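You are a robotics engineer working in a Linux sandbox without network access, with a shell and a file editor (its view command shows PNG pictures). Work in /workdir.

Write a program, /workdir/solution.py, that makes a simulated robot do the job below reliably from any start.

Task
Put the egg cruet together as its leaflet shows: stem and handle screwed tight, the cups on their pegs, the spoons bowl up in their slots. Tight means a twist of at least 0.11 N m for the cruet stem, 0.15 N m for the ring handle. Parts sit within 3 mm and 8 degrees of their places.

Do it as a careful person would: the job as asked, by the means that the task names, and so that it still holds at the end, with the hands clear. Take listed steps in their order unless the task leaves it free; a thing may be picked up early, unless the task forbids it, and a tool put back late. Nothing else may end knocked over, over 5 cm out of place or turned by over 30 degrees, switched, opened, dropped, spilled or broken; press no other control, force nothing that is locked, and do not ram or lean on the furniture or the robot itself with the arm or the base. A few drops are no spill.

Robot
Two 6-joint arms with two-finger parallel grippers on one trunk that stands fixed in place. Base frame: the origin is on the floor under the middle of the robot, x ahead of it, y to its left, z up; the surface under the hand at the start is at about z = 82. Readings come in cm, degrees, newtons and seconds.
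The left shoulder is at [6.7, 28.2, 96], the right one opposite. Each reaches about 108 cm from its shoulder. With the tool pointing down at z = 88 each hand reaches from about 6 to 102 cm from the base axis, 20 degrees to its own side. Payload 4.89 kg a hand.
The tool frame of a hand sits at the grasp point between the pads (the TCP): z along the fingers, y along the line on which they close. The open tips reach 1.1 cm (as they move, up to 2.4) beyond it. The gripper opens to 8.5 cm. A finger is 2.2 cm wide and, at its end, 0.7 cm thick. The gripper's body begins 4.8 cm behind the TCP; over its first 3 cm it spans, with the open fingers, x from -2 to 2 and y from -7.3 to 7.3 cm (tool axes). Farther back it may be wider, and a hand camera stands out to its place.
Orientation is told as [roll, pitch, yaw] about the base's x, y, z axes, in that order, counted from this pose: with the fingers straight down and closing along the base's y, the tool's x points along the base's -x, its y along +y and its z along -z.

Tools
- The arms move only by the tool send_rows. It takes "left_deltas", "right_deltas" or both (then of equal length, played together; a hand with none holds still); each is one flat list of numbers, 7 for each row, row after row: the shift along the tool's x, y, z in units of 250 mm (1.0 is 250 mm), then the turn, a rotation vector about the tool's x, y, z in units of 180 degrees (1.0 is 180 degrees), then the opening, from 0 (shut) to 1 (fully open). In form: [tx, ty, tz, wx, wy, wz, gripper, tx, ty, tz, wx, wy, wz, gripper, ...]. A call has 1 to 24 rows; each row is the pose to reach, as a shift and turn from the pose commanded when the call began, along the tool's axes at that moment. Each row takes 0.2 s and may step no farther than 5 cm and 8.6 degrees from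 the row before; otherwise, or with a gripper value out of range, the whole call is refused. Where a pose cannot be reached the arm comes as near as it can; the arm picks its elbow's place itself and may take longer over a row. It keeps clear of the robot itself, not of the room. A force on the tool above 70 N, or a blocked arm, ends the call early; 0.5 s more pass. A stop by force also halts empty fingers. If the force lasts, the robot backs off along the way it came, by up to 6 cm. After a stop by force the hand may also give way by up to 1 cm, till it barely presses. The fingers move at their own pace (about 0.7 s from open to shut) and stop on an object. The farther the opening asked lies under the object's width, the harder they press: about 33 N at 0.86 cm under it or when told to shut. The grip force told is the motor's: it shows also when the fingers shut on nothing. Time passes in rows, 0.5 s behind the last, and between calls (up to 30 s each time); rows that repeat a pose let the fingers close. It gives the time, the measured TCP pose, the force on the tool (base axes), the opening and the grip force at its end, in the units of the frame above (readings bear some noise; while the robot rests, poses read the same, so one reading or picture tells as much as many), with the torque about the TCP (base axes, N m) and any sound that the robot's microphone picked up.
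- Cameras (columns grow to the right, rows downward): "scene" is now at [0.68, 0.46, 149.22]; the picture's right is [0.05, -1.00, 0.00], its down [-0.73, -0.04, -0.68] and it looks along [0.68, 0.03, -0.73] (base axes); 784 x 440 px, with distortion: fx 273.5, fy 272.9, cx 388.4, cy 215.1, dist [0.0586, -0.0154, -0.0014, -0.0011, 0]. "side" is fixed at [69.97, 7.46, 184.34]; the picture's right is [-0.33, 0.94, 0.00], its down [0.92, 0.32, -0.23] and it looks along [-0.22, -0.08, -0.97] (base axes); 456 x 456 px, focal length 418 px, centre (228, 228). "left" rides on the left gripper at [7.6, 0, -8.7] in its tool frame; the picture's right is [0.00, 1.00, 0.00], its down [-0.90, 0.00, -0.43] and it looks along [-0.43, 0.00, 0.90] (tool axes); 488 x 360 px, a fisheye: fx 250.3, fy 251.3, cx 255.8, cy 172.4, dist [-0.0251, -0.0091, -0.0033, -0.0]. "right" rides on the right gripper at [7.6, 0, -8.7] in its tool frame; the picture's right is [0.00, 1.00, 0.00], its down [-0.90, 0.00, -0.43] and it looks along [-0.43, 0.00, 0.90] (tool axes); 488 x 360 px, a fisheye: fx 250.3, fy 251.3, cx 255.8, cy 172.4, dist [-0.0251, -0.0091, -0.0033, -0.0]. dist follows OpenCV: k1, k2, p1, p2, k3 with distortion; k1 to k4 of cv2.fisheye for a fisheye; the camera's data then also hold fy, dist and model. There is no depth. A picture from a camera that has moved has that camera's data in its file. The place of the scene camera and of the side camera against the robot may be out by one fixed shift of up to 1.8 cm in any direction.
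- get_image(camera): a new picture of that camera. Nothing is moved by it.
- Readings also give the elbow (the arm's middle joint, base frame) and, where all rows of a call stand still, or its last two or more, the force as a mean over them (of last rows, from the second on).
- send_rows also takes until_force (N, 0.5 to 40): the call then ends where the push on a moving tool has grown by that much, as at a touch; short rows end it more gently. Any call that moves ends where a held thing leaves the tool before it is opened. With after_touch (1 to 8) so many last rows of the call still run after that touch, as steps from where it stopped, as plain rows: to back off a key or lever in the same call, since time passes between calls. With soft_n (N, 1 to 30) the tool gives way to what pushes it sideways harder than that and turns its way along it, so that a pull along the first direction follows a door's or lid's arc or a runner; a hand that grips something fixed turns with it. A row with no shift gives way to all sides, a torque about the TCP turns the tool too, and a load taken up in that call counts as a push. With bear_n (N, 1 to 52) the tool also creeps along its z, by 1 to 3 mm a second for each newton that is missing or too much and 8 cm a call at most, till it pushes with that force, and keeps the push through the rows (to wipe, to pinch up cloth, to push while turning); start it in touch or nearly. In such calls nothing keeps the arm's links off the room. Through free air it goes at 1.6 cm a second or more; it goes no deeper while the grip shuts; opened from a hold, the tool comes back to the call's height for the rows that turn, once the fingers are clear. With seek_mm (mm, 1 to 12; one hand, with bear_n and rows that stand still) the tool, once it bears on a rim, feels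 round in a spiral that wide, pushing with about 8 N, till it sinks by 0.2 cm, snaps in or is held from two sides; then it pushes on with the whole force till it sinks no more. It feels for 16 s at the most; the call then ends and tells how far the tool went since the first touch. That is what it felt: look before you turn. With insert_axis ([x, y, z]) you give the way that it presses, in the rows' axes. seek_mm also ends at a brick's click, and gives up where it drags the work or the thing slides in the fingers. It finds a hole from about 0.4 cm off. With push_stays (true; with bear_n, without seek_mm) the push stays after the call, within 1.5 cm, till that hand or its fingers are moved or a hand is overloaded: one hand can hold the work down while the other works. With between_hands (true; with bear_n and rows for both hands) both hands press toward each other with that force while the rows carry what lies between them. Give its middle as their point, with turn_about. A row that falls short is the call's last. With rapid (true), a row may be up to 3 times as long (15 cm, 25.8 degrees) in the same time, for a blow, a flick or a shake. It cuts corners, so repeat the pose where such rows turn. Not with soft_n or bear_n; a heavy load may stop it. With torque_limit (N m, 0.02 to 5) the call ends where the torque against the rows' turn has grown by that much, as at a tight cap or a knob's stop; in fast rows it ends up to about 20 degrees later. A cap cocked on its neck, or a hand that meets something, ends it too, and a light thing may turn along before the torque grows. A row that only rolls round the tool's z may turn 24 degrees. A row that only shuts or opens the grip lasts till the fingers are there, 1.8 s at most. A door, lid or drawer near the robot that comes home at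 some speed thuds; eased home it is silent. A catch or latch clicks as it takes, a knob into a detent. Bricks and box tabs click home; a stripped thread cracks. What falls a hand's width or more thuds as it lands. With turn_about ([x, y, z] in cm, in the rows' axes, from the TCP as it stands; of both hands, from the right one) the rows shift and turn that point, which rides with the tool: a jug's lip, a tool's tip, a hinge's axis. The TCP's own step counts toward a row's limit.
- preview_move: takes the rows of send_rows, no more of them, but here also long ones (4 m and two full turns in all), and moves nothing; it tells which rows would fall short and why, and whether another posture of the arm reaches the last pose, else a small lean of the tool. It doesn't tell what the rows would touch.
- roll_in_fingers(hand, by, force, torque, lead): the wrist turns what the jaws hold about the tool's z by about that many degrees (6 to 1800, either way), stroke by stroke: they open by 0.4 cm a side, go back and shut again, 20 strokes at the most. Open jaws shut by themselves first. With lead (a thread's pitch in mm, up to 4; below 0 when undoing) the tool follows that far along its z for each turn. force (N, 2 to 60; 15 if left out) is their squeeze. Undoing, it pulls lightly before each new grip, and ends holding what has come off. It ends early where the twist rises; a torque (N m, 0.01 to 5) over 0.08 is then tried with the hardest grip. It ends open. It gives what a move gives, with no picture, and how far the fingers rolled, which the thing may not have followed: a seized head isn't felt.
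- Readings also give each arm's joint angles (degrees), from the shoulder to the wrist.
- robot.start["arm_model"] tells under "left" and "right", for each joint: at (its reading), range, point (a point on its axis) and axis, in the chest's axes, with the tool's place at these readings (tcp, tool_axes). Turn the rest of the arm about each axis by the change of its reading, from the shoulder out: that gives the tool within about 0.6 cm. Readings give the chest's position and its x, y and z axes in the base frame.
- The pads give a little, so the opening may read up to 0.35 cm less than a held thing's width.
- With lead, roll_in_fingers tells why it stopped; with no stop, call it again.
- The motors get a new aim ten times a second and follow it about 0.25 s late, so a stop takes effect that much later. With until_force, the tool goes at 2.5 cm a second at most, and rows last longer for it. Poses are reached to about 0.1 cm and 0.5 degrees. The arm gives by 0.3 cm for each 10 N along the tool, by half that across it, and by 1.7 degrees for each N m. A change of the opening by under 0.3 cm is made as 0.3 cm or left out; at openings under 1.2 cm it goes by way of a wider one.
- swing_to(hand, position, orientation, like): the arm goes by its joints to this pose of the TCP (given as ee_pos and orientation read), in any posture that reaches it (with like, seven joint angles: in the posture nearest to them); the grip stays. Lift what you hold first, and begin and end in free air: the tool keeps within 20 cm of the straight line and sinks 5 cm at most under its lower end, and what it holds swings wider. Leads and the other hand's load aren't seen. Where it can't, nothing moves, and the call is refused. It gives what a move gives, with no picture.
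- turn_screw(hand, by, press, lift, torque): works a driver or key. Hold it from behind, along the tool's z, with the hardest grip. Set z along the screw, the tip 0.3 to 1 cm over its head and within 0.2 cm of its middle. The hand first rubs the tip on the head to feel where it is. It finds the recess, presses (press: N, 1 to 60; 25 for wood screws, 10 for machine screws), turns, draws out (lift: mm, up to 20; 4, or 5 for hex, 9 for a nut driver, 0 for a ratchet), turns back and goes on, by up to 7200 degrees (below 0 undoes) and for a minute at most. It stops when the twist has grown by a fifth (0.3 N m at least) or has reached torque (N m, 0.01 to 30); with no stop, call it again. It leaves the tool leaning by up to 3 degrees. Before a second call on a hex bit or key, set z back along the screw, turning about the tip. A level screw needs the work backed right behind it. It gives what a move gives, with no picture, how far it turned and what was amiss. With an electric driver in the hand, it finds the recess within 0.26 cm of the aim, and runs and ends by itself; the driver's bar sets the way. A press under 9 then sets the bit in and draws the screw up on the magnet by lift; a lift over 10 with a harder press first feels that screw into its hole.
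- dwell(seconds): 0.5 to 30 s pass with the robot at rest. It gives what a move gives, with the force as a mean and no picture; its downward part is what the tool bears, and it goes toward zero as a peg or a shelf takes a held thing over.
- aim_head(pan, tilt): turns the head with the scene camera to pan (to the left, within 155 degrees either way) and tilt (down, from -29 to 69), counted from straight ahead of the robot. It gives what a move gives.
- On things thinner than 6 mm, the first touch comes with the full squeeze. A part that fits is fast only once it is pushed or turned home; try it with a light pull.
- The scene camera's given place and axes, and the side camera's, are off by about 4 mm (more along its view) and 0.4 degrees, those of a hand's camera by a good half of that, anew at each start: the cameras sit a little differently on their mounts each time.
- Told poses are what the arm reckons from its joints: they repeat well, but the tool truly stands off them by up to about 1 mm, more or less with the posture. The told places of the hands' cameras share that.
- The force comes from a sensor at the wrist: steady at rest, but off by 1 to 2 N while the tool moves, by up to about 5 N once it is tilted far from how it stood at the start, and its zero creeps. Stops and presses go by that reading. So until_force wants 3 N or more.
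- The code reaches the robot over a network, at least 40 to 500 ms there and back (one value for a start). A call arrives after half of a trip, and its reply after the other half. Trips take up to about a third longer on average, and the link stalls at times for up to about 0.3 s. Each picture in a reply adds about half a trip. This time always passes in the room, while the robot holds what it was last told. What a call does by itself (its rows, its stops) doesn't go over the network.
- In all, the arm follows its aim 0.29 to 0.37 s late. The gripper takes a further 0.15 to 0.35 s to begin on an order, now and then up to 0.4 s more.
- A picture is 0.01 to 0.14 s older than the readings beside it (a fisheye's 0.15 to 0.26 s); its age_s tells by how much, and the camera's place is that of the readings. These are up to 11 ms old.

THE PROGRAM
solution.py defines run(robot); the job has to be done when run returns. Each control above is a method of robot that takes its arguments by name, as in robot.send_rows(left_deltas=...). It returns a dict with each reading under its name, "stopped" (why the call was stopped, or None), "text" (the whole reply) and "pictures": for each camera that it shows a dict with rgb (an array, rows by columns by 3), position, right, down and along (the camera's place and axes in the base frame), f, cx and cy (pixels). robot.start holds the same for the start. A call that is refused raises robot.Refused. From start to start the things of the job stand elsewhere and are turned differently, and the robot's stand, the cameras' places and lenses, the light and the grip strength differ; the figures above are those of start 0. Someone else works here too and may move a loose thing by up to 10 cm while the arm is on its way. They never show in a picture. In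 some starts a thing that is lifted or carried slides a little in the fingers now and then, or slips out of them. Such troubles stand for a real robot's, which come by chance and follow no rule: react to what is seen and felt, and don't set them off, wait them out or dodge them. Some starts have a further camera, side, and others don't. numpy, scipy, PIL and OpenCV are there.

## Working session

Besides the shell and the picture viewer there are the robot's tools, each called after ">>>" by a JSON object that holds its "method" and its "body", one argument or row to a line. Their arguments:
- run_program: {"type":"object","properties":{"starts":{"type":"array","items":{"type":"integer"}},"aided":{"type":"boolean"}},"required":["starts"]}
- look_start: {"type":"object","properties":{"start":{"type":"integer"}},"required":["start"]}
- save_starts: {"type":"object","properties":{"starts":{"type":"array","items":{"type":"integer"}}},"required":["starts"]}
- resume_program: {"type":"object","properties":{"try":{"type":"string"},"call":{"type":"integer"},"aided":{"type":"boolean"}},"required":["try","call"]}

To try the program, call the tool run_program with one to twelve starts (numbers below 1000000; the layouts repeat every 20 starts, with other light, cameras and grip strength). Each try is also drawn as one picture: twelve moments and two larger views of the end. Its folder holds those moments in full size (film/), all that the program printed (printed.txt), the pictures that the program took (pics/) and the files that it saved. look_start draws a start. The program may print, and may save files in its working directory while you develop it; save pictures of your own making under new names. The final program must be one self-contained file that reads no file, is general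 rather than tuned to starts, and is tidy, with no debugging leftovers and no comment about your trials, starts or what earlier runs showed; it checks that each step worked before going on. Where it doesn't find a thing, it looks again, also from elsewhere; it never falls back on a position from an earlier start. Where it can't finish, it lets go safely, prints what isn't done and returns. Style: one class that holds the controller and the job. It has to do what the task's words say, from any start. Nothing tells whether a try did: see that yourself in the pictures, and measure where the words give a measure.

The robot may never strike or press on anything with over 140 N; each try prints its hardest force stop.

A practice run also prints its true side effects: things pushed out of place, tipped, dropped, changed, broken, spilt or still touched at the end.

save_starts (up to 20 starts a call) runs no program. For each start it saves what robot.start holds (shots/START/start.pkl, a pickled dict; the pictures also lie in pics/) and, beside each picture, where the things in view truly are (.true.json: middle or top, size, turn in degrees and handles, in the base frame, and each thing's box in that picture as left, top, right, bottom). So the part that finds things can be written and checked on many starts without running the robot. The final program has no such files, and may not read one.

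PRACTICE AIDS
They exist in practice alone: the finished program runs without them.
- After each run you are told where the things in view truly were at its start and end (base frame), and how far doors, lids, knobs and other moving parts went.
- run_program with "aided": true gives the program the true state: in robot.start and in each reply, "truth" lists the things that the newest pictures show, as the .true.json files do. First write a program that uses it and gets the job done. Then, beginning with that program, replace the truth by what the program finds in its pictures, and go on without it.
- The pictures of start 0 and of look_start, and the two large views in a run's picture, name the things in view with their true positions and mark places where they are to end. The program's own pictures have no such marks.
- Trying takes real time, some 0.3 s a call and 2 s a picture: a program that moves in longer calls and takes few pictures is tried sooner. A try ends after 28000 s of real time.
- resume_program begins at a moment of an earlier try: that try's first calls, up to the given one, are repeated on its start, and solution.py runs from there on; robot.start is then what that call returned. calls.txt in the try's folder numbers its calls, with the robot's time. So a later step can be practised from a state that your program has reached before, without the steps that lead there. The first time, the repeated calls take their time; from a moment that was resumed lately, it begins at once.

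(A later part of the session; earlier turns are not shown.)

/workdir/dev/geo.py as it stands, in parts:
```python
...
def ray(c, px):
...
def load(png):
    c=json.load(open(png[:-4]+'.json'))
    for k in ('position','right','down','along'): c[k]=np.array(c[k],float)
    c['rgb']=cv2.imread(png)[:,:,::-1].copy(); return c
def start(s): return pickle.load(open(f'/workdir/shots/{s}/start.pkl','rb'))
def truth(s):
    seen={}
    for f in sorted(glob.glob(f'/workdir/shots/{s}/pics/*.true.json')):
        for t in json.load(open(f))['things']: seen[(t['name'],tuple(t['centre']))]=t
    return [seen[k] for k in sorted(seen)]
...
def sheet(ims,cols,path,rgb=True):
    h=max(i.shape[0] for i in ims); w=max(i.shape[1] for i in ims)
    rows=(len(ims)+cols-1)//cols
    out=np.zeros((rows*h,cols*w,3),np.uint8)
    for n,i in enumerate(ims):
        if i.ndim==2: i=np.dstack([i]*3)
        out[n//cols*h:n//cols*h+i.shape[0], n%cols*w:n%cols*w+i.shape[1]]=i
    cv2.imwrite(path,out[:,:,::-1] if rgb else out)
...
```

>>> {"method": "run_program", "body": {
  "starts": [1,3,8,11,14]
}}

```text
start 1: the program ran to its end; ended at 55 s after 39 calls; force stops 0; side effects: none; picture: runs/005_start1/film.png
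truly, at the start (base frame, cm): plated egg cup middle [71.9, -38.7, 85.6], turned 90.0 degrees; plated egg cup middle [69.5, -45.7, 85.6], turned -91.0 degrees; plated egg cup middle [68.6, -59.6, 84.6], turned 158.0 degrees; plated egg cup middle [56.3, -42.3, 83.9], turned -96.0 degrees; plated egg cup middle [61.4, -59.7, 84.6], turned 118.0 degrees; plated egg cup middle [57.2, -49.3, 83.9], turned 93.0 degrees; slotted spoon plate middle [57.1, -2.6, 83.7], turned -81.0 degrees; gilt collar middle [63.0, 14.3, 83.6], turned 90.0 degrees; egg spoon middle [68.8, 15.4, 88.6], turned -94.0 degrees; egg spoon middle [68.5, 11.4, 88.6], turned -94.0 degrees; egg spoon middle [68.2, 7.4, 88.6], turned -94.0 degrees; egg spoon middle [67.9, 3.4, 88.6], turned -94.0 degrees; egg spoon middle [67.7, -0.6, 88.6], turned -94.0 degrees; egg spoon middle [67.4, -4.5, 88.6], turned -94.0 degrees; cruet stem middle [59.3, 17.1, 88.6], turned -94.0 degrees; ring handle middle [60.3, 10.2, 83.6], turned -17.0 degrees
truly, at the end (base frame, cm): plated egg cup middle [71.9, -38.7, 85.6], turned 90.0 degrees; plated egg cup middle [69.5, -45.7, 85.6], turned -91.0 degrees; plated egg cup middle [68.6, -59.6, 84.6], turned 158.0 degrees; plated egg cup middle [56.3, -42.3, 83.9], turned -96.0 degrees; plated egg cup middle [61.4, -59.7, 84.6], turned 118.0 degrees; plated egg cup middle [57.2, -49.3, 83.9], turned 93.0 degrees; slotted spoon plate middle [57.1, -2.6, 83.7], turned -81.0 degrees; gilt collar middle [63.0, 14.3, 83.6], turned 90.0 degrees; egg spoon middle [68.8, 15.4, 88.6], turned -94.0 degrees; egg spoon middle [68.5, 11.4, 88.6], turned -94.0 degrees; egg spoon middle [68.2, 7.4, 88.6], turned -94.0 degrees; egg spoon middle [67.9, 3.4, 88.6], turned -94.0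 degrees; egg spoon middle [67.7, -0.6, 88.6], turned -94.0 degrees; egg spoon middle [67.4, -4.5, 88.6], turned -94.0 degrees; cruet stem middle [59.3, 17.1, 88.6], turned -94.0 degrees; ring handle middle [60.3, 10.2, 83.6], turned -17.0 degrees
[ 65.5 -21.7   0. ]
left 0 [17.6, 19.4, 0.0, 82.3, 101.6, 90.0, 17.6] [61.5, 10.32, 103.97] [0.0, 0.0, 0.0]
left -50 [27.4, 29.4, 0.0, 70.5, 99.7, 90.1, -22.5] [61.48, -1.75, 101.99] [0.0, 0.3, -49.9]
left -110 [34.9, 36.7, 0.0, 56.1, 92.8, 90.1, -75.2] [59.49, -11.65, 104.03] [0.1, 0.0, -110.1]
left -50 [38.1, 63.5, 0.0, 12.7, 76.4, 90.1, -11.8] [65.54, -21.74, 100.07] [0.1, -0.1, -50.0]
left 0 [36.9, 71.2, 0.0, 2.1, 73.6, 89.9, 36.7] [68.29, -21.48, 96.91] [-0.3, -0.2, -0.1]
left 55 [34.5, 45.0, 0.0, 44.6, 89.5, 89.8, 89.5] [63.65, -13.92, 102.11] [0.1, 0.2, 55.0]
left 115 [22.3, 24.9, 0.0, 74.3, 99.2, 90.0, 137.5] [62.53, 4.28, 104.12] [0.0, 0.1, 115.1]
left 55 [20.8, 31.5, 0.0, 67.4, 98.6, 90.1, 75.8] [67.45, 4.33, 101.94] [0.3, 0.0, 55.0]
left 0 [25.8, 21.4, 0.0, 82.5, 104.1, 90.2, 25.9] [57.5, 2.29, 101.99] [0.1, -0.3, 0.1]
right 0 [-25.6, 9.6, 0.0, 94.8, 104.4, 90.0, -25.6] [61.5, -53.69, 103.93] [0.0, 0.0, 0.0]
right 50 [-13.6, 8.7, 0.0, 98.8, 107.5, 90.1, -63.8] [61.48, -41.72, 102.0] [-0.1, 0.1, 50.1]
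right 110 [-3.4, 6.7, 0.0, 97.9, 104.4, 90.0, -113.3] [59.51, -31.73, 104.07] [0.2, -0.1, 110.0]
right 50 [6.5, 19.4, 0.0, 88.3, 107.8, 89.9, -43.4] [65.54, -21.64, 99.99] [0.0, -0.1, 50.0]
right 0 [6.3, 24.2, 0.0, 86.0, 110.6, 90.2, 6.4] [68.53, -21.69, 97.04] [-0.1, -0.4, -0.2]
right -55 [-1.2, 13.2, 0.0, 93.3, 106.3, 89.9, 53.9] [63.49, -29.79, 102.01] [-0.1, 0.2, -55.1]
right -115 [-19.4, 9.9, 0.0, 94.3, 104.2, 90.0, 95.5] [62.57, -47.66, 104.01] [-0.1, 0.0, -114.8]
right -55 [-17.8, 17.2, 0.0, 88.2, 105.3, 90.1, 37.1] [67.56, -47.68, 102.0] [-0.1, 0.0, -54.9]
right 0 [-19.1, 3.5, 0.0, 104.7, 108.2, 90.2, -19.0] [57.47, -45.72, 101.98] [-0.2, 0.0, -0.1]

start 3: the program ran to its end; ended at 70 s after 39 calls; force stops 0; side effects: none; picture: runs/005_start3/film.png
truly, at the start (base frame, cm): plated egg cup middle [70.0, -44.9, 83.9], turned -71.0 degrees; plated egg cup middle [64.2, -50.6, 85.6], turned -94.0 degrees; plated egg cup middle [58.0, -56.9, 85.6], turned -60.0 degrees; plated egg cup middle [53.2, -44.2, 83.9], turned -76.0 degrees; plated egg cup middle [58.3, -50.2, 85.6], turned -94.0 degrees; plated egg cup middle [56.0, -64.7, 84.6], turned 158.0 degrees; slotted spoon plate middle [57.0, -8.4, 83.7], turned -153.0 degrees; gilt collar middle [63.1, 1.1, 83.6], turned -121.0 degrees; egg spoon middle [69.9, 9.3, 88.6], turned -96.0 degrees; egg spoon middle [69.4, 5.3, 88.6], turned -96.0 degrees; egg spoon middle [69.0, 1.4, 88.6], turned -96.0 degrees; egg spoon middle [68.5, -2.6, 88.6], turned -96.0 degrees; egg spoon middle [68.1, -6.6, 88.6], turned -96.0 degrees; egg spoon middle [67.7, -10.6, 88.6], turned -96.0 degrees; cruet stem middle [60.5, 11.3, 88.6], turned -96.0 degrees; ring handle middle [61.0, 5.3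, 83.6], turned 5.0 degrees
truly, at the end (base frame, cm): plated egg cup middle [70.0, -44.9, 83.9], turned -71.0 degrees; plated egg cup middle [64.2, -50.6, 85.6], turned -94.0 degrees; plated egg cup middle [58.0, -56.9, 85.6], turned -60.0 degrees; plated egg cup middle [53.2, -44.2, 83.9], turned -76.0 degrees; plated egg cup middle [58.3, -50.2, 85.6], turned -94.0 degrees; plated egg cup middle [56.0, -64.7, 84.6], turned 158.0 degrees; slotted spoon plate middle [57.0, -8.4, 83.7], turned -153.0 degrees; gilt collar middle [63.1, 1.1, 83.6], turned -121.0 degrees; egg spoon middle [69.9, 9.3, 88.6], turned -96.0 degrees; egg spoon middle [69.4, 5.3, 88.6], turned -96.0 degrees; egg spoon middle [69.0, 1.4, 88.6], turned -96.0 degrees; egg spoon middle [68.5, -2.6, 88.6], turned -96.0 degrees; egg spoon middle [68.1, -6.6, 88.6], turned -96.0 degrees; egg spoon middle [67.7, -10.6, 88.6], turned -96.0 degrees; cruet stem middle [60.5, 11.3, 88.6], turned -96.0 degrees; ring handle middle [61.0, 5.3, 83.6], turned 5.0 degrees
[ 62.5 -27.4   0. ]
left 0 [23.5, 20.2, 0.0, 81.2, 101.4, 90.0, 23.5] [58.52, 4.59, 103.97] [0.0, 0.0, 0.0]
left -50 [32.6, 31.4, 0.0, 67.5, 98.8, 90.1, -17.4] [58.48, -7.44, 102.03] [0.1, 0.1, -50.0]
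left -110 [39.7, 40.4, 0.0, 49.8, 90.2, 90.1, -70.1] [56.47, -17.35, 104.03] [0.0, 0.1, -109.8]
left -50 [41.8, 68.1, 0.0, 2.8, 71.2, 89.7, -17.2] [61.53, -25.83, 100.63] [-0.2, -0.5, -59.0]
left 0 [41.7, 69.3, 0.0, 1.1, 71.0, 89.7, -10.1] [61.94, -25.88, 100.06] [-0.2, -0.6, -51.8]
left 55 [39.1, 48.5, 0.0, 38.5, 87.1, 90.3, 94.2] [60.45, -19.45, 102.0] [-0.1, -0.3, 55.1]
left 115 [27.8, 26.3, 0.0, 72.4, 98.6, 90.0, 142.9] [59.51, -1.39, 103.96] [0.1, 0.0, 115.1]
left 55 [25.9, 32.4, 0.0, 65.9, 98.4, 89.9, 81.0] [64.49, -1.39, 101.98] [0.0, 0.1, 55.1]
left 0 [31.4, 23.2, 0.0, 79.9, 103.3, 89.8, 31.4] [54.48, -3.34, 102.03] [-0.3, -0.1, 0.0]
right 0 [-32.5, 7.7, 0.0, 97.0, 104.6, 89.9, -32.5] [58.4, -59.47, 104.02] [0.1, 0.0, 0.0]
right 50 [-20.7, 5.1, 0.0, 103.0, 108.2, 89.9, -70.6] [58.52, -47.45, 101.96] [-0.1, -0.1, 49.9]
right 110 [-10.1, 1.4, 0.0, 103.8, 105.3, 90.0, -120.1] [56.5, -37.36, 103.97] [-0.1, 0.0, 110.0]
right 50 [1.3, 13.6, 0.0, 96.0, 109.4, 90.3, -48.8] [62.53, -27.42, 99.93] [0.0, 0.3, 50.1]
right 0 [1.1, 18.7, 0.0, 93.9, 112.4, 89.9, 1.2] [65.47, -27.4, 97.02] [0.1, 0.1, -0.1]
right -55 [-7.1, 7.9, 0.0, 99.9, 108.0, 90.1, 47.7] [60.5, -35.36, 101.98] [0.1, -0.2, -54.8]
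right -115 [-26.1, 7.0, 0.0, 97.7, 104.6, 90.2, 89.1] [59.47, -53.44, 103.99] [-0.1, -0.2, -115.2]
right -55 [-24.1, 14.1, 0.0, 92.2, 106.4, 89.8, 30.7] [64.47, -53.38, 102.02] [0.2, 0.1, -54.9]
right 0 [-26.8, 0.4, 0.0, 107.9, 108.5, 89.9, -26.5] [54.51, -51.41, 101.97] [0.0, -0.1, -0.2]

start 8: the program ran to its end; ended at 68 s after 39 calls; force stops 0; side effects: none; picture: runs/005_start8/film.png
truly, at the start (base frame, cm): plated egg cup middle [65.9, -26.2, 85.6], turned -88.0 degrees; plated egg cup middle [66.2, -33.8, 85.6], turned -88.0 degrees; plated egg cup middle [63.7, -47.6, 83.9], turned -178.0 degrees; plated egg cup middle [59.9, -26.4, 85.6], turned -88.0 degrees; plated egg cup middle [60.1, -47.4, 84.6], turned -164.0 degrees; plated egg cup middle [60.5, -41.6, 85.6], turned -88.0 degrees; slotted spoon plate middle [53.3, 9.4, 83.7], turned -88.0 degrees; gilt collar middle [53.3, 24.4, 83.6], turned 77.0 degrees; egg spoon middle [61.4, 27.9, 88.6], turned -88.0 degrees; egg spoon middle [61.5, 23.9, 88.6], turned -88.0 degrees; egg spoon middle [61.7, 20.0, 88.6], turned -88.0 degrees; egg spoon middle [61.9, 16.0, 88.6], turned -88.0 degrees; egg spoon middle [62.0, 12.0, 88.6], turned -88.0 degrees; egg spoon middle [62.2, 8.0, 88.6], turned -88.0 degrees; cruet stem middle [51.8, 28.5, 88.6], turned -88.0 degrees; ring handle middle [52.0, 19.8, 83.8], turned -1.0 degrees
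truly, at the end (base frame, cm): plated egg cup middle [65.9, -26.2, 85.6], turned -88.0 degrees; plated egg cup middle [66.2, -33.8, 85.6], turned -88.0 degrees; plated egg cup middle [63.7, -47.6, 83.9], turned -178.0 degrees; plated egg cup middle [59.9, -26.4, 85.6], turned -88.0 degrees; plated egg cup middle [60.1, -47.4, 84.6], turned -164.0 degrees; plated egg cup middle [60.5, -41.6, 85.6], turned -88.0 degrees; slotted spoon plate middle [53.3, 9.4, 83.7], turned -88.0 degrees; gilt collar middle [53.3, 24.4, 83.6], turned 77.0 degrees; egg spoon middle [61.4, 27.9, 88.6], turned -88.0 degrees; egg spoon middle [61.5, 23.9, 88.6], turned -88.0 degrees; egg spoon middle [61.7, 20.0, 88.6], turned -88.0 degrees; egg spoon middle [61.9, 16.0, 88.6], turned -88.0 degrees; egg spoon middle [62.0, 12.0, 88.6], turned -88.0 degrees; egg spoon middle [62.2, 8.0, 88.6], turned -88.0 degrees; cruet stem middle [51.8, 28.5, 88.6], turned -88.0 degrees; ring handle middle [52.0, 19.8, 83.8], turned -1.0 degrees
[60.4 -9.4  0. ]
left 0 [6.7, 6.0, 0.0, 98.9, 105.0, 90.0, 6.5] [56.44, 22.62, 103.94] [0.0, 0.0, -0.1]
left -50 [18.9, 14.0, 0.0, 92.3, 106.2, 90.1, -31.0] [56.43, 10.6, 102.02] [0.0, 0.1, -49.9]
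left -110 [28.4, 19.0, 0.0, 82.7, 101.7, 90.0, -81.7] [54.36, 0.63, 104.03] [0.0, 0.0, -110.1]
left -50 [33.1, 36.1, 0.0, 62.8, 98.8, 90.1, -16.8] [60.42, -9.49, 99.99] [0.0, 0.2, -50.0]
left 0 [31.8, 40.0, 0.0, 60.9, 101.0, 89.9, 31.7] [63.41, -9.36, 96.99] [-0.1, -0.1, -0.1]
left 55 [28.2, 25.4, 0.0, 76.8, 102.5, 89.8, 83.4] [58.4, -1.41, 101.99] [-0.4, 0.1, 55.2]
left 115 [12.9, 10.7, 0.0, 93.2, 103.4, 90.3, 128.1] [57.35, 16.56, 104.05] [0.2, -0.5, 115.2]
left 55 [11.7, 17.1, 0.0, 88.3, 105.6, 90.0, 66.6] [62.43, 16.6, 102.03] [-0.2, 0.0, 54.9]
left 0 [16.2, 6.5, 0.0, 101.5, 108.2, 90.2, 16.0] [52.38, 14.61, 102.02] [0.1, -0.3, -0.2]
right 0 [-14.8, 1.0, 0.0, 104.2, 105.2, 90.1, -14.7] [56.37, -41.43, 103.96] [-0.1, 0.1, 0.0]
right 50 [-0.9, 3.9, 0.0, 104.2, 108.3, 90.1, -51.0] [56.43, -29.4, 102.01] [-0.2, 0.0, 50.2]
right 110 [10.4, 5.1, 0.0, 99.9, 105.1, 89.7, -99.5] [54.44, -19.37, 104.0] [-0.2, -0.3, 109.9]
right 50 [18.6, 20.1, 0.0, 87.2, 107.0, 89.9, -31.3] [60.37, -9.44, 99.99] [0.3, 0.2, 49.9]
right 0 [17.9, 24.7, 0.0, 85.2, 110.1, 90.3, 17.7] [63.46, -9.48, 97.04] [-0.2, -0.2, 0.2]
right -55 [11.8, 11.8, 0.0, 95.3, 107.3, 89.9, 67.1] [58.33, -17.34, 101.93] [0.2, 0.0, -55.3]
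right -115 [-7.6, 3.0, 0.0, 102.0, 105.1, 90.1, 107.1] [57.41, -35.43, 104.11] [0.1, -0.1, -114.7]
right -55 [-6.8, 10.7, 0.0, 96.5, 107.0, 90.2, 48.3] [62.46, -35.33, 101.98] [-0.2, 0.0, -55.1]
right 0 [-6.1, -2.7, 0.0, 110.9, 108.2, 90.0, -6.1] [52.39, -33.44, 101.97] [0.0, 0.0, 0.0]

start 11: the program ran to its end; ended at 62 s after 39 calls; force stops 0; side effects: none; picture: runs/005_start11/film.png
truly, at the start (base frame, cm): plated egg cup middle [72.6, -24.3, 84.8], turned -31.0 degrees; plated egg cup middle [67.3, -31.5, 85.6], turned -87.0 degrees; plated egg cup middle [68.2, -37.5, 85.6], turned -174.0 degrees; plated egg cup middle [55.6, -24.6, 83.9], turned -89.0 degrees; plated egg cup middle [60.7, -45.8, 84.6], turned -2.0 degrees; plated egg cup middle [68.3, -45.4, 84.6], turned -159.0 degrees; slotted spoon plate middle [52.3, 11.0, 83.7], turned -87.0 degrees; gilt collar middle [57.3, 26.7, 83.6], turned 47.0 degrees; egg spoon middle [60.2, 29.6, 88.6], turned -87.0 degrees; egg spoon middle [60.4, 25.7, 88.6], turned -87.0 degrees; egg spoon middle [60.6, 21.7, 88.6], turned -87.0 degrees; egg spoon middle [60.8, 17.7, 88.6], turned -87.0 degrees; egg spoon middle [61.0, 13.7, 88.6], turned -87.0 degrees; egg spoon middle [61.2, 9.7, 88.6], turned -87.0 degrees; cruet stem middle [50.6, 30.2, 88.6], turned -87.0 degrees; ring handle middle [51.2, 19.7, 85.8], turned -87.0 degrees
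truly, at the end (base frame, cm): plated egg cup middle [72.6, -24.3, 84.8], turned -31.0 degrees; plated egg cup middle [67.3, -31.5, 85.6], turned -87.0 degrees; plated egg cup middle [68.2, -37.5, 85.6], turned -174.0 degrees; plated egg cup middle [55.6, -24.6, 83.9], turned -89.0 degrees; plated egg cup middle [60.7, -45.8, 84.6], turned -2.0 degrees; plated egg cup middle [68.3, -45.4, 84.6], turned -159.0 degrees; slotted spoon plate middle [52.3, 11.0, 83.7], turned -87.0 degrees; gilt collar middle [57.3, 26.7, 83.6], turned 47.0 degrees; egg spoon middle [60.2, 29.6, 88.6], turned -87.0 degrees; egg spoon middle [60.4, 25.7, 88.6], turned -87.0 degrees; egg spoon middle [60.6, 21.7, 88.6], turned -87.0 degrees; egg spoon middle [60.8, 17.7, 88.6], turned -87.0 degrees; egg spoon middle [61.0, 13.7, 88.6], turned -87.0 degrees; egg spoon middle [61.2, 9.7, 88.6], turned -87.0 degrees; cruet stem middle [50.6, 30.2, 88.6], turned -87.0 degrees; ring handle middle [51.2, 19.7, 85.8], turned -87.0 degrees
[61.6 -7.6  0. ]
left 0 [4.6, 6.6, 0.0, 98.1, 104.7, 90.0, 4.6] [57.57, 24.41, 104.06] [0.0, 0.0, 0.0]
left -50 [16.8, 14.2, 0.0, 92.2, 106.2, 90.0, -33.2] [57.58, 12.4, 101.93] [-0.1, 0.1, -50.0]
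left -110 [26.5, 18.8, 0.0, 83.0, 101.7, 90.2, -83.5] [55.59, 2.43, 104.01] [-0.1, 0.2, -110.0]
left -50 [31.3, 35.4, 0.0, 63.9, 99.4, 89.8, -18.8] [61.62, -7.68, 100.09] [-0.2, -0.1, -50.1]
left 0 [30.2, 39.5, 0.0, 61.8, 101.6, 90.1, 30.2] [64.67, -7.54, 96.99] [0.0, -0.4, 0.1]
left 55 [26.3, 25.3, 0.0, 76.8, 102.0, 89.7, 81.3] [59.58, 0.45, 102.02] [0.0, 0.3, 55.0]
left 115 [11.0, 10.9, 0.0, 93.1, 104.1, 90.4, 125.9] [58.6, 18.34, 104.06] [-0.4, -0.3, 114.9]
left 55 [9.9, 17.8, 0.0, 87.5, 105.2, 89.9, 65.2] [63.58, 18.37, 101.98] [0.0, 0.1, 55.4]
left 0 [13.8, 6.7, 0.0, 101.0, 107.8, 89.9, 13.3] [53.6, 16.49, 102.05] [-0.1, 0.0, -0.4]
right 0 [-12.3, 2.7, 0.0, 102.5, 105.2, 90.0, -12.3] [57.57, -39.57, 103.98] [0.0, 0.0, 0.0]
right 50 [1.0, 6.2, 0.0, 101.6, 107.7, 89.8, -48.9] [57.6, -27.58, 102.01] [0.2, 0.0, 49.9]
right 110 [12.1, 7.6, 0.0, 97.1, 104.9, 89.9, -97.9] [55.55, -17.6, 103.98] [-0.2, -0.1, 110.1]
right 50 [20.1, 22.9, 0.0, 83.2, 105.7, 90.4, -30.2] [61.63, -7.58, 100.0] [-0.1, 0.5, 50.2]
right 0 [19.0, 27.2, 0.0, 81.7, 109.0, 90.0, 19.2] [64.62, -7.71, 96.94] [0.0, -0.1, -0.2]
right -55 [13.2, 14.4, 0.0, 91.8, 106.2, 90.0, 68.3] [59.54, -15.62, 102.02] [0.0, 0.0, -55.0]
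right -115 [-5.6, 4.9, 0.0, 100.3, 105.4, 89.7, 109.2] [58.67, -33.54, 103.96] [0.2, 0.4, -114.8]
right -55 [-5.1, 12.4, 0.0, 94.5, 106.7, 90.0, 50.1] [63.52, -33.66, 101.9] [-0.1, 0.1, -55.2]
right 0 [-3.5, -0.4, 0.0, 108.6, 108.2, 90.3, -3.6] [53.65, -31.63, 102.05] [-0.3, 0.1, 0.1]

start 14: the program ran to its end; ended at 57 s after 39 calls; force stops 0; side effects: none; picture: runs/005_start14/film.png
truly, at the start (base frame, cm): plated egg cup middle [81.5, -24.4, 85.6], turned -95.0 degrees; plated egg cup middle [80.4, -29.9, 85.6], turned -99.0 degrees; plated egg cup middle [80.1, -39.5, 85.6], turned -95.0 degrees; plated egg cup middle [75.5, -23.8, 85.6], turned -95.0 degrees; plated egg cup middle [74.8, -31.4, 85.6], turned -95.0 degrees; plated egg cup middle [75.2, -45.4, 84.6], turned -71.0 degrees; slotted spoon plate middle [74.2, 12.1, 83.7], turned -95.0 degrees; gilt collar middle [81.5, 21.9, 83.6], turned -97.0 degrees; egg spoon middle [84.6, 29.4, 88.6], turned -95.0 degrees; egg spoon middle [84.2, 25.5, 88.6], turned -95.0 degrees; egg spoon middle [83.9, 21.5, 88.6], turned -95.0 degrees; egg spoon middle [83.5, 17.5, 88.6], turned -95.0 degrees; egg spoon middle [83.2, 13.5, 88.6], turned -95.0 degrees; egg spoon middle [82.8, 9.5, 88.6], turned -95.0 degrees; cruet stem middle [75.2, 31.3, 88.6], turned -95.0 degrees; ring handle middle [76.0, 20.9, 83.6], turned 50.0 degrees
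truly, at the end (base frame, cm): plated egg cup middle [81.5, -24.4, 85.6], turned -95.0 degrees; plated egg cup middle [80.4, -29.9, 85.6], turned -99.0 degrees; plated egg cup middle [80.1, -39.5, 85.6], turned -95.0 degrees; plated egg cup middle [75.5, -23.8, 85.6], turned -95.0 degrees; plated egg cup middle [74.8, -31.4, 85.6], turned -95.0 degrees; plated egg cup middle [75.2, -45.4, 84.6], turned -71.0 degrees; slotted spoon plate middle [74.2, 12.1, 83.7], turned -95.0 degrees; gilt collar middle [81.5, 21.9, 83.6], turned -97.0 degrees; egg spoon middle [84.6, 29.4, 88.6], turned -95.0 degrees; egg spoon middle [84.2, 25.5, 88.6], turned -95.0 degrees; egg spoon middle [83.9, 21.5, 88.6], turned -95.0 degrees; egg spoon middle [83.5, 17.5, 88.6], turned -95.0 degrees; egg spoon middle [83.2, 13.5, 88.6], turned -95.0 degrees; egg spoon middle [82.8, 9.5, 88.6], turned -95.0 degrees; cruet stem middle [75.2, 31.3, 88.6], turned -95.0 degrees; ring handle middle [76.0, 20.9, 83.6], turned 50.0 degrees
[78.7 -7.3  0. ]
left 0 [3.2, 29.1, 0.0, 68.1, 97.2, 90.0, 3.1] [74.72, 24.72, 103.98] [0.0, 0.0, -0.1]
left -50 [12.7, 35.3, 0.0, 61.2, 96.5, 89.8, -37.1] [74.7, 12.67, 102.03] [-0.2, -0.1, -49.8]
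left -110 [20.6, 39.7, 0.0, 51.0, 90.5, 90.2, -89.4] [72.68, 2.68, 104.0] [-0.2, 0.2, -110.0]
left -50 [25.4, 67.9, 0.0, 4.0, 72.1, 90.3, -24.8] [78.63, -7.25, 99.97] [0.3, -0.1, -50.3]
left 0 [25.1, 69.8, 0.0, 1.1, 71.4, 89.9, -14.3] [79.19, -7.2, 99.34] [0.0, -0.5, -39.5]
left 55 [20.9, 47.8, 0.0, 39.8, 87.8, 90.1, 76.3] [76.64, 0.67, 102.01] [-0.2, -0.2, 55.3]
left 115 [8.0, 33.3, 0.0, 61.5, 94.6, 90.2, 122.8] [75.78, 18.75, 103.97] [0.1, -0.3, 114.8]
left 55 [7.5, 41.2, 0.0, 51.3, 92.4, 90.0, 62.7] [80.68, 18.65, 102.03] [0.1, 0.1, 55.2]
left 0 [10.2, 27.4, 0.0, 73.8, 101.6, 89.9, 10.3] [70.68, 16.73, 101.99] [-0.2, -0.3, 0.1]
right 0 [-9.0, 26.2, 0.0, 72.6, 98.6, 90.0, -9.0] [74.71, -39.31, 103.96] [0.0, 0.1, 0.0]
right 50 [1.2, 28.8, 0.0, 71.5, 100.2, 90.3, -48.7] [74.71, -27.28, 101.99] [-0.1, 0.3, 49.9]
right 110 [9.3, 29.3, 0.0, 67.7, 97.2, 89.8, -100.6] [72.66, -17.36, 104.05] [-0.2, -0.2, 109.9]
right 50 [16.0, 45.4, 0.0, 47.0, 92.4, 90.1, -34.1] [78.68, -7.29, 100.01] [-0.1, 0.1, 50.1]
right 0 [15.3, 50.9, 0.0, 41.3, 92.2, 89.8, 15.1] [81.66, -7.32, 97.02] [0.2, 0.1, 0.2]
right -55 [10.6, 36.6, 0.0, 59.2, 95.9, 90.2, 65.8] [76.72, -15.25, 102.04] [0.1, -0.2, -55.2]
right -115 [-3.9, 28.1, 0.0, 69.9, 98.2, 89.9, 110.9] [75.71, -33.31, 103.9] [0.2, 0.2, -114.8]
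right -55 [-3.7, 36.2, 0.0, 59.6, 95.5, 90.0, 51.6] [80.65, -33.34, 102.05] [-0.3, 0.3, -55.3]
right 0 [-2.4, 22.3, 0.0, 81.2, 103.5, 89.9, -2.7] [70.76, -31.29, 101.96] [0.1, 0.0, 0.3]
```

```bash
ls /workdir/runs
```

```text
002_start11
003_start0
004_start9
005_start1
005_start11
005_start14
005_start3
005_start8
```

```bash
cd /workdir
cd dev; cat > t_cal.py <<'EOF'
from geo import *
from scipy.optimize import least_squares
import itertools, time, sys
def corrected(c,x):
    c=dict(c); A=np.array([c['right'],c['down'],c['along']]).T
    U,_,Vt=np.linalg.svd(A); A=U@Vt
    c['position']=c['position']+A@x[:3]
    c['right'],c['down'],c['along']=(A@Rot.from_rotvec(x[3:]).as_matrix()).T
    return c
def feats(c):
    g=cv2.cvtColor(c['rgb'],cv2.COLOR_RGB2GRAY)
    dark=cv2.morphologyEx((cv2.GaussianBlur(g,(0,0),1.5)<0).astype(np.uint8),cv2.MORPH_OPEN,np.ones((5,5)))
    mask=np.full(g.shape,255,np.uint8)
    v,u=np.mgrid[:g.shape[0],:g.shape[1]]
    mask[(np.hypot(u-c['cx'],v-c['cy'])>240)|(v>300)|((v>195)&(abs(u-c['cx'])>72))]=0
    k,d=cv2.SIFT_create(contrastThreshold=0.015,enable_precise_upscale=True).detectAndCompute(g,mask)
    return np.array([p.pt for p in k]),d,np.array([p.size for p in k])
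def pairs(C):
    F=[feats(c) for c in C]; out=[]
    for i,j in itertools.combinations(range(len(C)),2):
        m=cv2.BFMatcher().knnMatch(F[i][1],F[j][1],k=2)
        for a,b in m:
            if a.distance<0.8*b.distance and F[i][2][a.queryIdx]<9: out.append((i,j,*F[i][0][a.queryIdx],*F[j][0][a.trainIdx]))
    return np.unique(np.array(out),axis=0)
def calib(C,verbose=True,M=None):
    if M is None: M=pairs(C)
    I,J=M[:,0].astype(int),M[:,1].astype(int)
    cam=dict(C[0],right=np.eye(3)[0],down=np.eye(3)[1],along=np.eye(3)[2])
    a,b=ray(cam,M[:,2:4]),ray(cam,M[:,4:6])
    A=np.array([[c['right'],c['down'],c['along']] for c in C]).transpose(0,2,1); P=np.array([c['position'] for c in C])
    def res(x,full=False):
        Q=A@Rot.from_rotvec(x[3:]).as_matrix(); O=P+A@x[:3]
        u=np.einsum('nij,nj->ni',Q[I],a); v=np.einsum('nij,nj->ni',Q[J],b); t=O[J]-O[I]
        n=np.cross(u,v); e=(n*t).sum(1)/np.sqrt((np.cross(t,u)**2).sum(1)+(np.cross(t,v)**2).sum(1))
        if full:
            s=(np.cross(t,v)*n).sum(1)/((n*n).sum(1)+1e-12); return 250*e,O[I]+u*s[:,None]
        return 250*e
    e,X=res(np.zeros(6),True); ok=(abs(e)<8)&(X[:,2]>79)&(X[:,2]<112)
    x=np.zeros(6)
    for sc in (2,0.7,0.35):
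        r=least_squares(lambda x:np.r_[res(x)[ok],x[:3]/0.3*0.3,x[3:]/0.006*0.3],x,loss='cauchy',f_scale=sc,x_scale=[1,1,1,.02,.02,.02]); x=r.x
    e,X=res(x,True); inl=ok&(abs(e)<0.8)
    z=X[inl,2]; zt=z[abs(z-82)<0.6]
    if verbose: print(len(M),ok.sum(),inl.sum(),'t',np.round(x[:3],3),'r',np.round(np.degrees(x[3:]),2),'med %.2f'%np.median(abs(e[ok])),'table %.2f %d'%(np.median(zt),len(zt)))
    return x
if __name__=='__main__':
  for s in (1,3,8,11,14):
    for h in ('left','right'):
        C=[load(f) for f in sorted(glob.glob(f'../runs/005_start{s}/pics/*{h}.png'))[1:]]
        print(s,h)
        calib(C); calib(C[::2]); calib(C[1::2])
EOF
time python3 t_cal.py
```

```text
1 left
2276 980 715 t [-0.299 -0.021  0.008] r [0.08 0.18 0.14] med 0.37 table 81.93 151
513 181 117 t [-0.255 -0.031 -0.004] r [0.   0.1  0.17] med 0.51 table 81.76 51
433 222 183 t [-0.302 -0.013 -0.026] r [0.05 0.21 0.08] med 0.22 table 82.13 25
1 right
1935 1012 764 t [ 0.006 -0.118 -0.002] r [ 0.08  0.23 -0.24] med 0.28 table 81.75 427
418 219 158 t [ 0.038 -0.037  0.015] r [ 0.22  0.15 -0.1 ] med 0.32 table 81.78 119
374 177 131 t [ 0.006 -0.091 -0.048] r [ 0.07  0.27 -0.28] med 0.22 table 81.80 46
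3 left
2409 1266 1035 t [0.204 0.372 0.019] r [-0.12  0.05 -0.34] med 0.25 table 82.20 334
555 271 221 t [0.19  0.367 0.104] r [-0.07  0.07 -0.37] med 0.28 table 82.13 129
442 240 194 t [0.235 0.382 0.023] r [-0.11  0.02 -0.36] med 0.21 table 82.24 33
3 right
2128 996 714 t [ 0.164  2.406 -4.026] r [-0.38  0.21 -0.11] med 0.35 table nan 0
476 200 140 t [0.199 0.437 0.054] r [-0.43  0.17 -0.05] med 0.41 table 82.44 70
419 189 130 t [0.15  0.48  0.065] r [-0.29  0.21 -0.17] med 0.30 table 82.33 16
8 left
1742 809 659 t [ 0.243 -0.216  0.107] r [-0.14 -0.08  0.2 ] med 0.25 table 81.85 259
428 175 141 t [ 0.253 -0.106 -0.026] r [-0.1  -0.1   0.28] med 0.25 table 81.98 84
331 148 116 t [ 0.162 -0.184 -0.068] r [-0.16  0.06  0.2 ] med 0.24 table 82.19 17
8 right
2032 986 695 t [-0.293  0.028 -0.005] r [-0.29 -0.51  0.17] med 0.36 table 82.14 374
535 251 179 t [-0.316  0.009  0.036] r [-0.33 -0.47  0.01] med 0.43 table 82.12 124
335 158 118 t [-0.263  0.018 -0.031] r [-0.34 -0.55  0.18] med 0.27 table 82.08 36
11 left
2176 1003 817 t [0.108 0.056 0.01 ] r [0.   0.13 0.31] med 0.24 table 81.66 215
512 185 139 t [0.1   0.059 0.025] r [0.02 0.13 0.27] med 0.35 table 81.64 70
403 219 193 t [0.064 0.013 0.027] r [-0.05  0.21  0.31] med 0.18 table 81.59 18
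11 right
2005 1085 854 t [-0.064  0.179  0.006] r [-0.11  0.14  0.09] med 0.27 table 82.24 447
434 243 189 t [-0.095  0.166  0.033] r [-0.1   0.2   0.05] med 0.24 table 82.17 141
384 211 169 t [-0.097  0.138  0.075] r [-0.15  0.19  0.11] med 0.20 table 82.20 52
14 left
2424 1296 1011 t [-0.23   0.022  0.011] r [ 0.03 -0.04 -0.05] med 0.26 table 81.88 419
566 267 197 t [-0.241  0.007  0.056] r [ 0.03  0.   -0.06] med 0.31 table 81.86 132
422 226 185 t [-0.232 -0.007 -0.019] r [ 0.03 -0.05 -0.01] med 0.22 table 81.85 45
14 right
2737 1353 917 t [ 0.027 -1.611  3.081] r [-0.12  0.11 -0.23] med 0.42 table 82.05 73
694 358 218 t [-0.032 -0.071  0.012] r [-0.03  0.15 -0.21] med 0.55 table 81.78 157
502 233 164 t [ 0.067 -0.179  0.051] r [-0.09  0.11 -0.34] med 0.35 table 81.85 47
numpy/_core/fromnumeric.py:3860: RuntimeWarning: Mean of empty slice.
  return _methods._mean(a, axis=axis, dtype=dtype,
numpy/_core/_methods.py:144: RuntimeWarning: invalid value encountered in scalar divide
  ret = ret.dtype.type(ret / rcount)

real	0m18.910s
user	0m26.515s
sys	0m1.169s
```

```bash
cd /workdir/dev; python3 -c "
from geo import *
ims=[]
for s,h in ((1,'right'),(3,'left')):
    C=[load(f) for f in sorted(glob.glob(f'../runs/005_start{s}/pics/*{h}.png'))[1:]]
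    m=np.percentile([c['rgb'] for c in C],70,axis=0)
    m=(255*(m/255)**0.6).astype(np.uint8)
    ims.append(cv2.resize(m[185:],None,fx=4,fy=4,interpolation=cv2.INTER_CUBIC))
sheet(ims,1,'../v/a.png')
"
```

```text
(no output)
```

View /workdir/v/a.png

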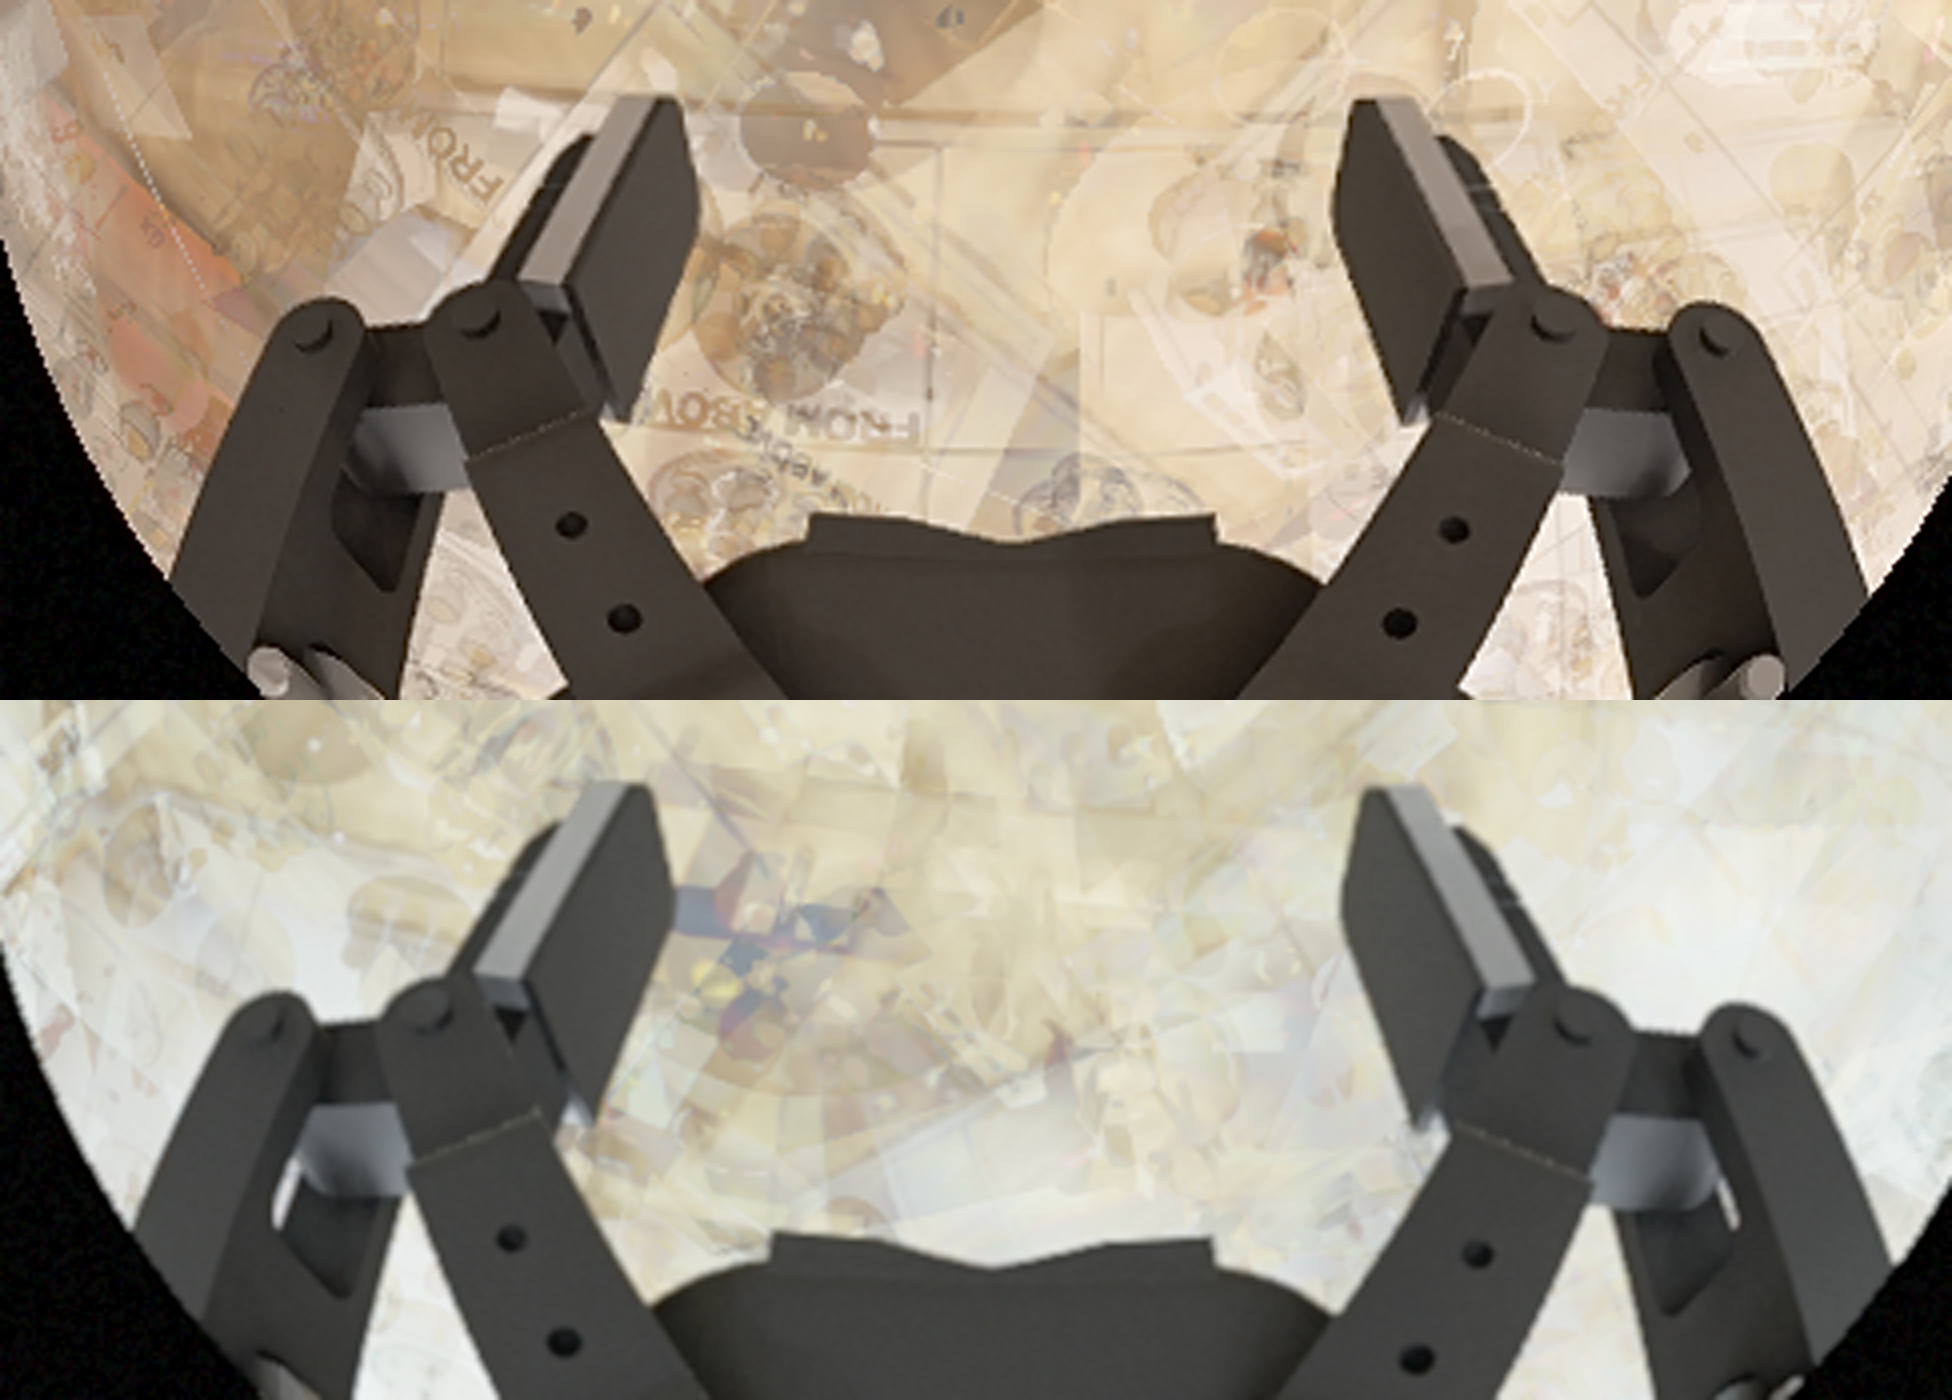

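>>> {"method": "save_starts", "body": {
  "starts": [20,21,22,23,24,25,26,27,28,29,30,31,32,33,34,35,36,37,38,39]
}}

```text
shots/20: start.pkl, pics/000_scene.true.json, pics/000_right.true.json, pics/000_left.true.json, pics/000_side.true.json
shots/21: start.pkl, pics/000_scene.true.json, pics/000_right.true.json, pics/000_left.true.json, pics/000_side.true.json
shots/22: start.pkl, pics/000_scene.true.json, pics/000_right.true.json, pics/000_left.true.json, pics/000_side.true.json
shots/23: start.pkl, pics/000_scene.true.json, pics/000_right.true.json, pics/000_left.true.json, pics/000_side.true.json
shots/24: start.pkl, pics/000_scene.true.json, pics/000_right.true.json, pics/000_left.true.json, pics/000_side.true.json
shots/25: start.pkl, pics/000_scene.true.json, pics/000_right.true.json, pics/000_left.true.json, pics/000_side.true.json
shots/26: start.pkl, pics/000_scene.true.json, pics/000_right.true.json, pics/000_left.true.json, pics/000_side.true.json
shots/27: start.pkl, pics/000_scene.true.json, pics/000_right.true.json, pics/000_left.true.json, pics/000_side.true.json
shots/28: start.pkl, pics/000_scene.true.json, pics/000_right.true.json, pics/000_left.true.json, pics/000_side.true.json
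shots/29: start.pkl, pics/000_scene.true.json, pics/000_right.true.json, pics/000_left.true.json, pics/000_side.true.json
shots/30: start.pkl, pics/000_scene.true.json, pics/000_right.true.json, pics/000_left.true.json, pics/000_side.true.json
shots/31: start.pkl, pics/000_scene.true.json, pics/000_right.true.json, pics/000_left.true.json, pics/000_side.true.json
shots/32: start.pkl, pics/000_scene.true.json, pics/000_right.true.json, pics/000_left.true.json, pics/000_side.true.json
shots/33: start.pkl, pics/000_scene.true.json, pics/000_right.true.json, pics/000_left.true.json, pics/000_side.true.json
shots/34: start.pkl, pics/000_scene.true.json, pics/000_right.true.json, pics/000_left.true.json, pics/000_side.true.json
shots/35: start.pkl, pics/000_scene.true.json, pics/000_right.true.json, pics/000_left.true.json, pics/000_side.true.json
shots/36: start.pkl, pics/000_scene.true.json, pics/000_right.true.json, pics/000_left.true.json, pics/000_side.true.json
shots/37: start.pkl, pics/000_scene.true.json, pics/000_right.true.json, pics/000_left.true.json, pics/000_side.true.json
shots/38: start.pkl, pics/000_scene.true.json, pics/000_right.true.json, pics/000_left.true.json, pics/000_side.true.json
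shots/39: start.pkl, pics/000_scene.true.json, pics/000_right.true.json, pics/000_left.true.json, pics/000_side.true.json
```

```bash
cd /workdir/dev; cat > t_grip.py <<'EOF'
from geo import *
from scipy.optimize import least_squares
R0=np.diag([-1.,1.,-1.])
def rpy(r=0,p=0,y=0): return Rot.from_euler('xyz',[r,p,y],degrees=True).as_matrix()@R0
L=[]
for s in range(20):
    d=start(s)
    for h in ('left','right'):
        c=d['pictures'][h]; R=rpy(*d[h+'_orientation']); p=np.array(d[h+'_ee_pos'])
        L.append(np.r_[R.T@(c['position']-p),R.T@c['along'],R.T@c['right'],c['f'],c['fy'],c['cx'],c['cy'],c['dist'],d[h+'_gripper_width']])
L=np.array(L); np.set_printoptions(suppress=True,precision=4,linewidth=200); print(L[::2].mean(0)); print(L[::2].std(0));print(L[1::2].mean(0)); print(L[1::2].std(0))
for s in (0,20): print([(t['centre']) for t in truth(s)][:3], start(s)['left_ee_pos'],list(start(s)['pictures']))
print([s for s in range(40) if 'side' not in start(s)['pictures']])
EOF
python3 t_grip.py
```

```text
[  7.5665   0.0992  -8.5307  -0.4302  -0.0002   0.9027  -0.0001   1.       0.0001 250.3    251.3    255.8    172.4     -0.0251  -0.0091  -0.0033   0.       8.5195]
[0.0138 0.0163 0.0167 0.0009 0.0007 0.0004 0.001  0.     0.0008 0.     0.     0.     0.     0.     0.     0.     0.     0.0097]
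[  7.5688   0.1203  -8.785   -0.4301   0.0001   0.9028  -0.0001   1.      -0.0001 250.3    251.3    255.8    172.4     -0.0251  -0.0091  -0.0033   0.       8.5195]
[0.0147 0.0114 0.0153 0.0008 0.0007 0.0004 0.0009 0.     0.0008 0.     0.     0.     0.     0.     0.     0.     0.     0.0097]
[[52.2, 34.4, 88.6], [61.8, 34.3, 88.6], [62.2, 30.3, 88.6]] [61.15, 31.53, 115.83] ['scene', 'right', 'left', 'side']
[[52.2, 34.4, 88.6], [61.8, 34.3, 88.6], [62.2, 30.3, 88.6]] [63.58, 37.71, 108.88] ['scene', 'right', 'left', 'side']
[]
```

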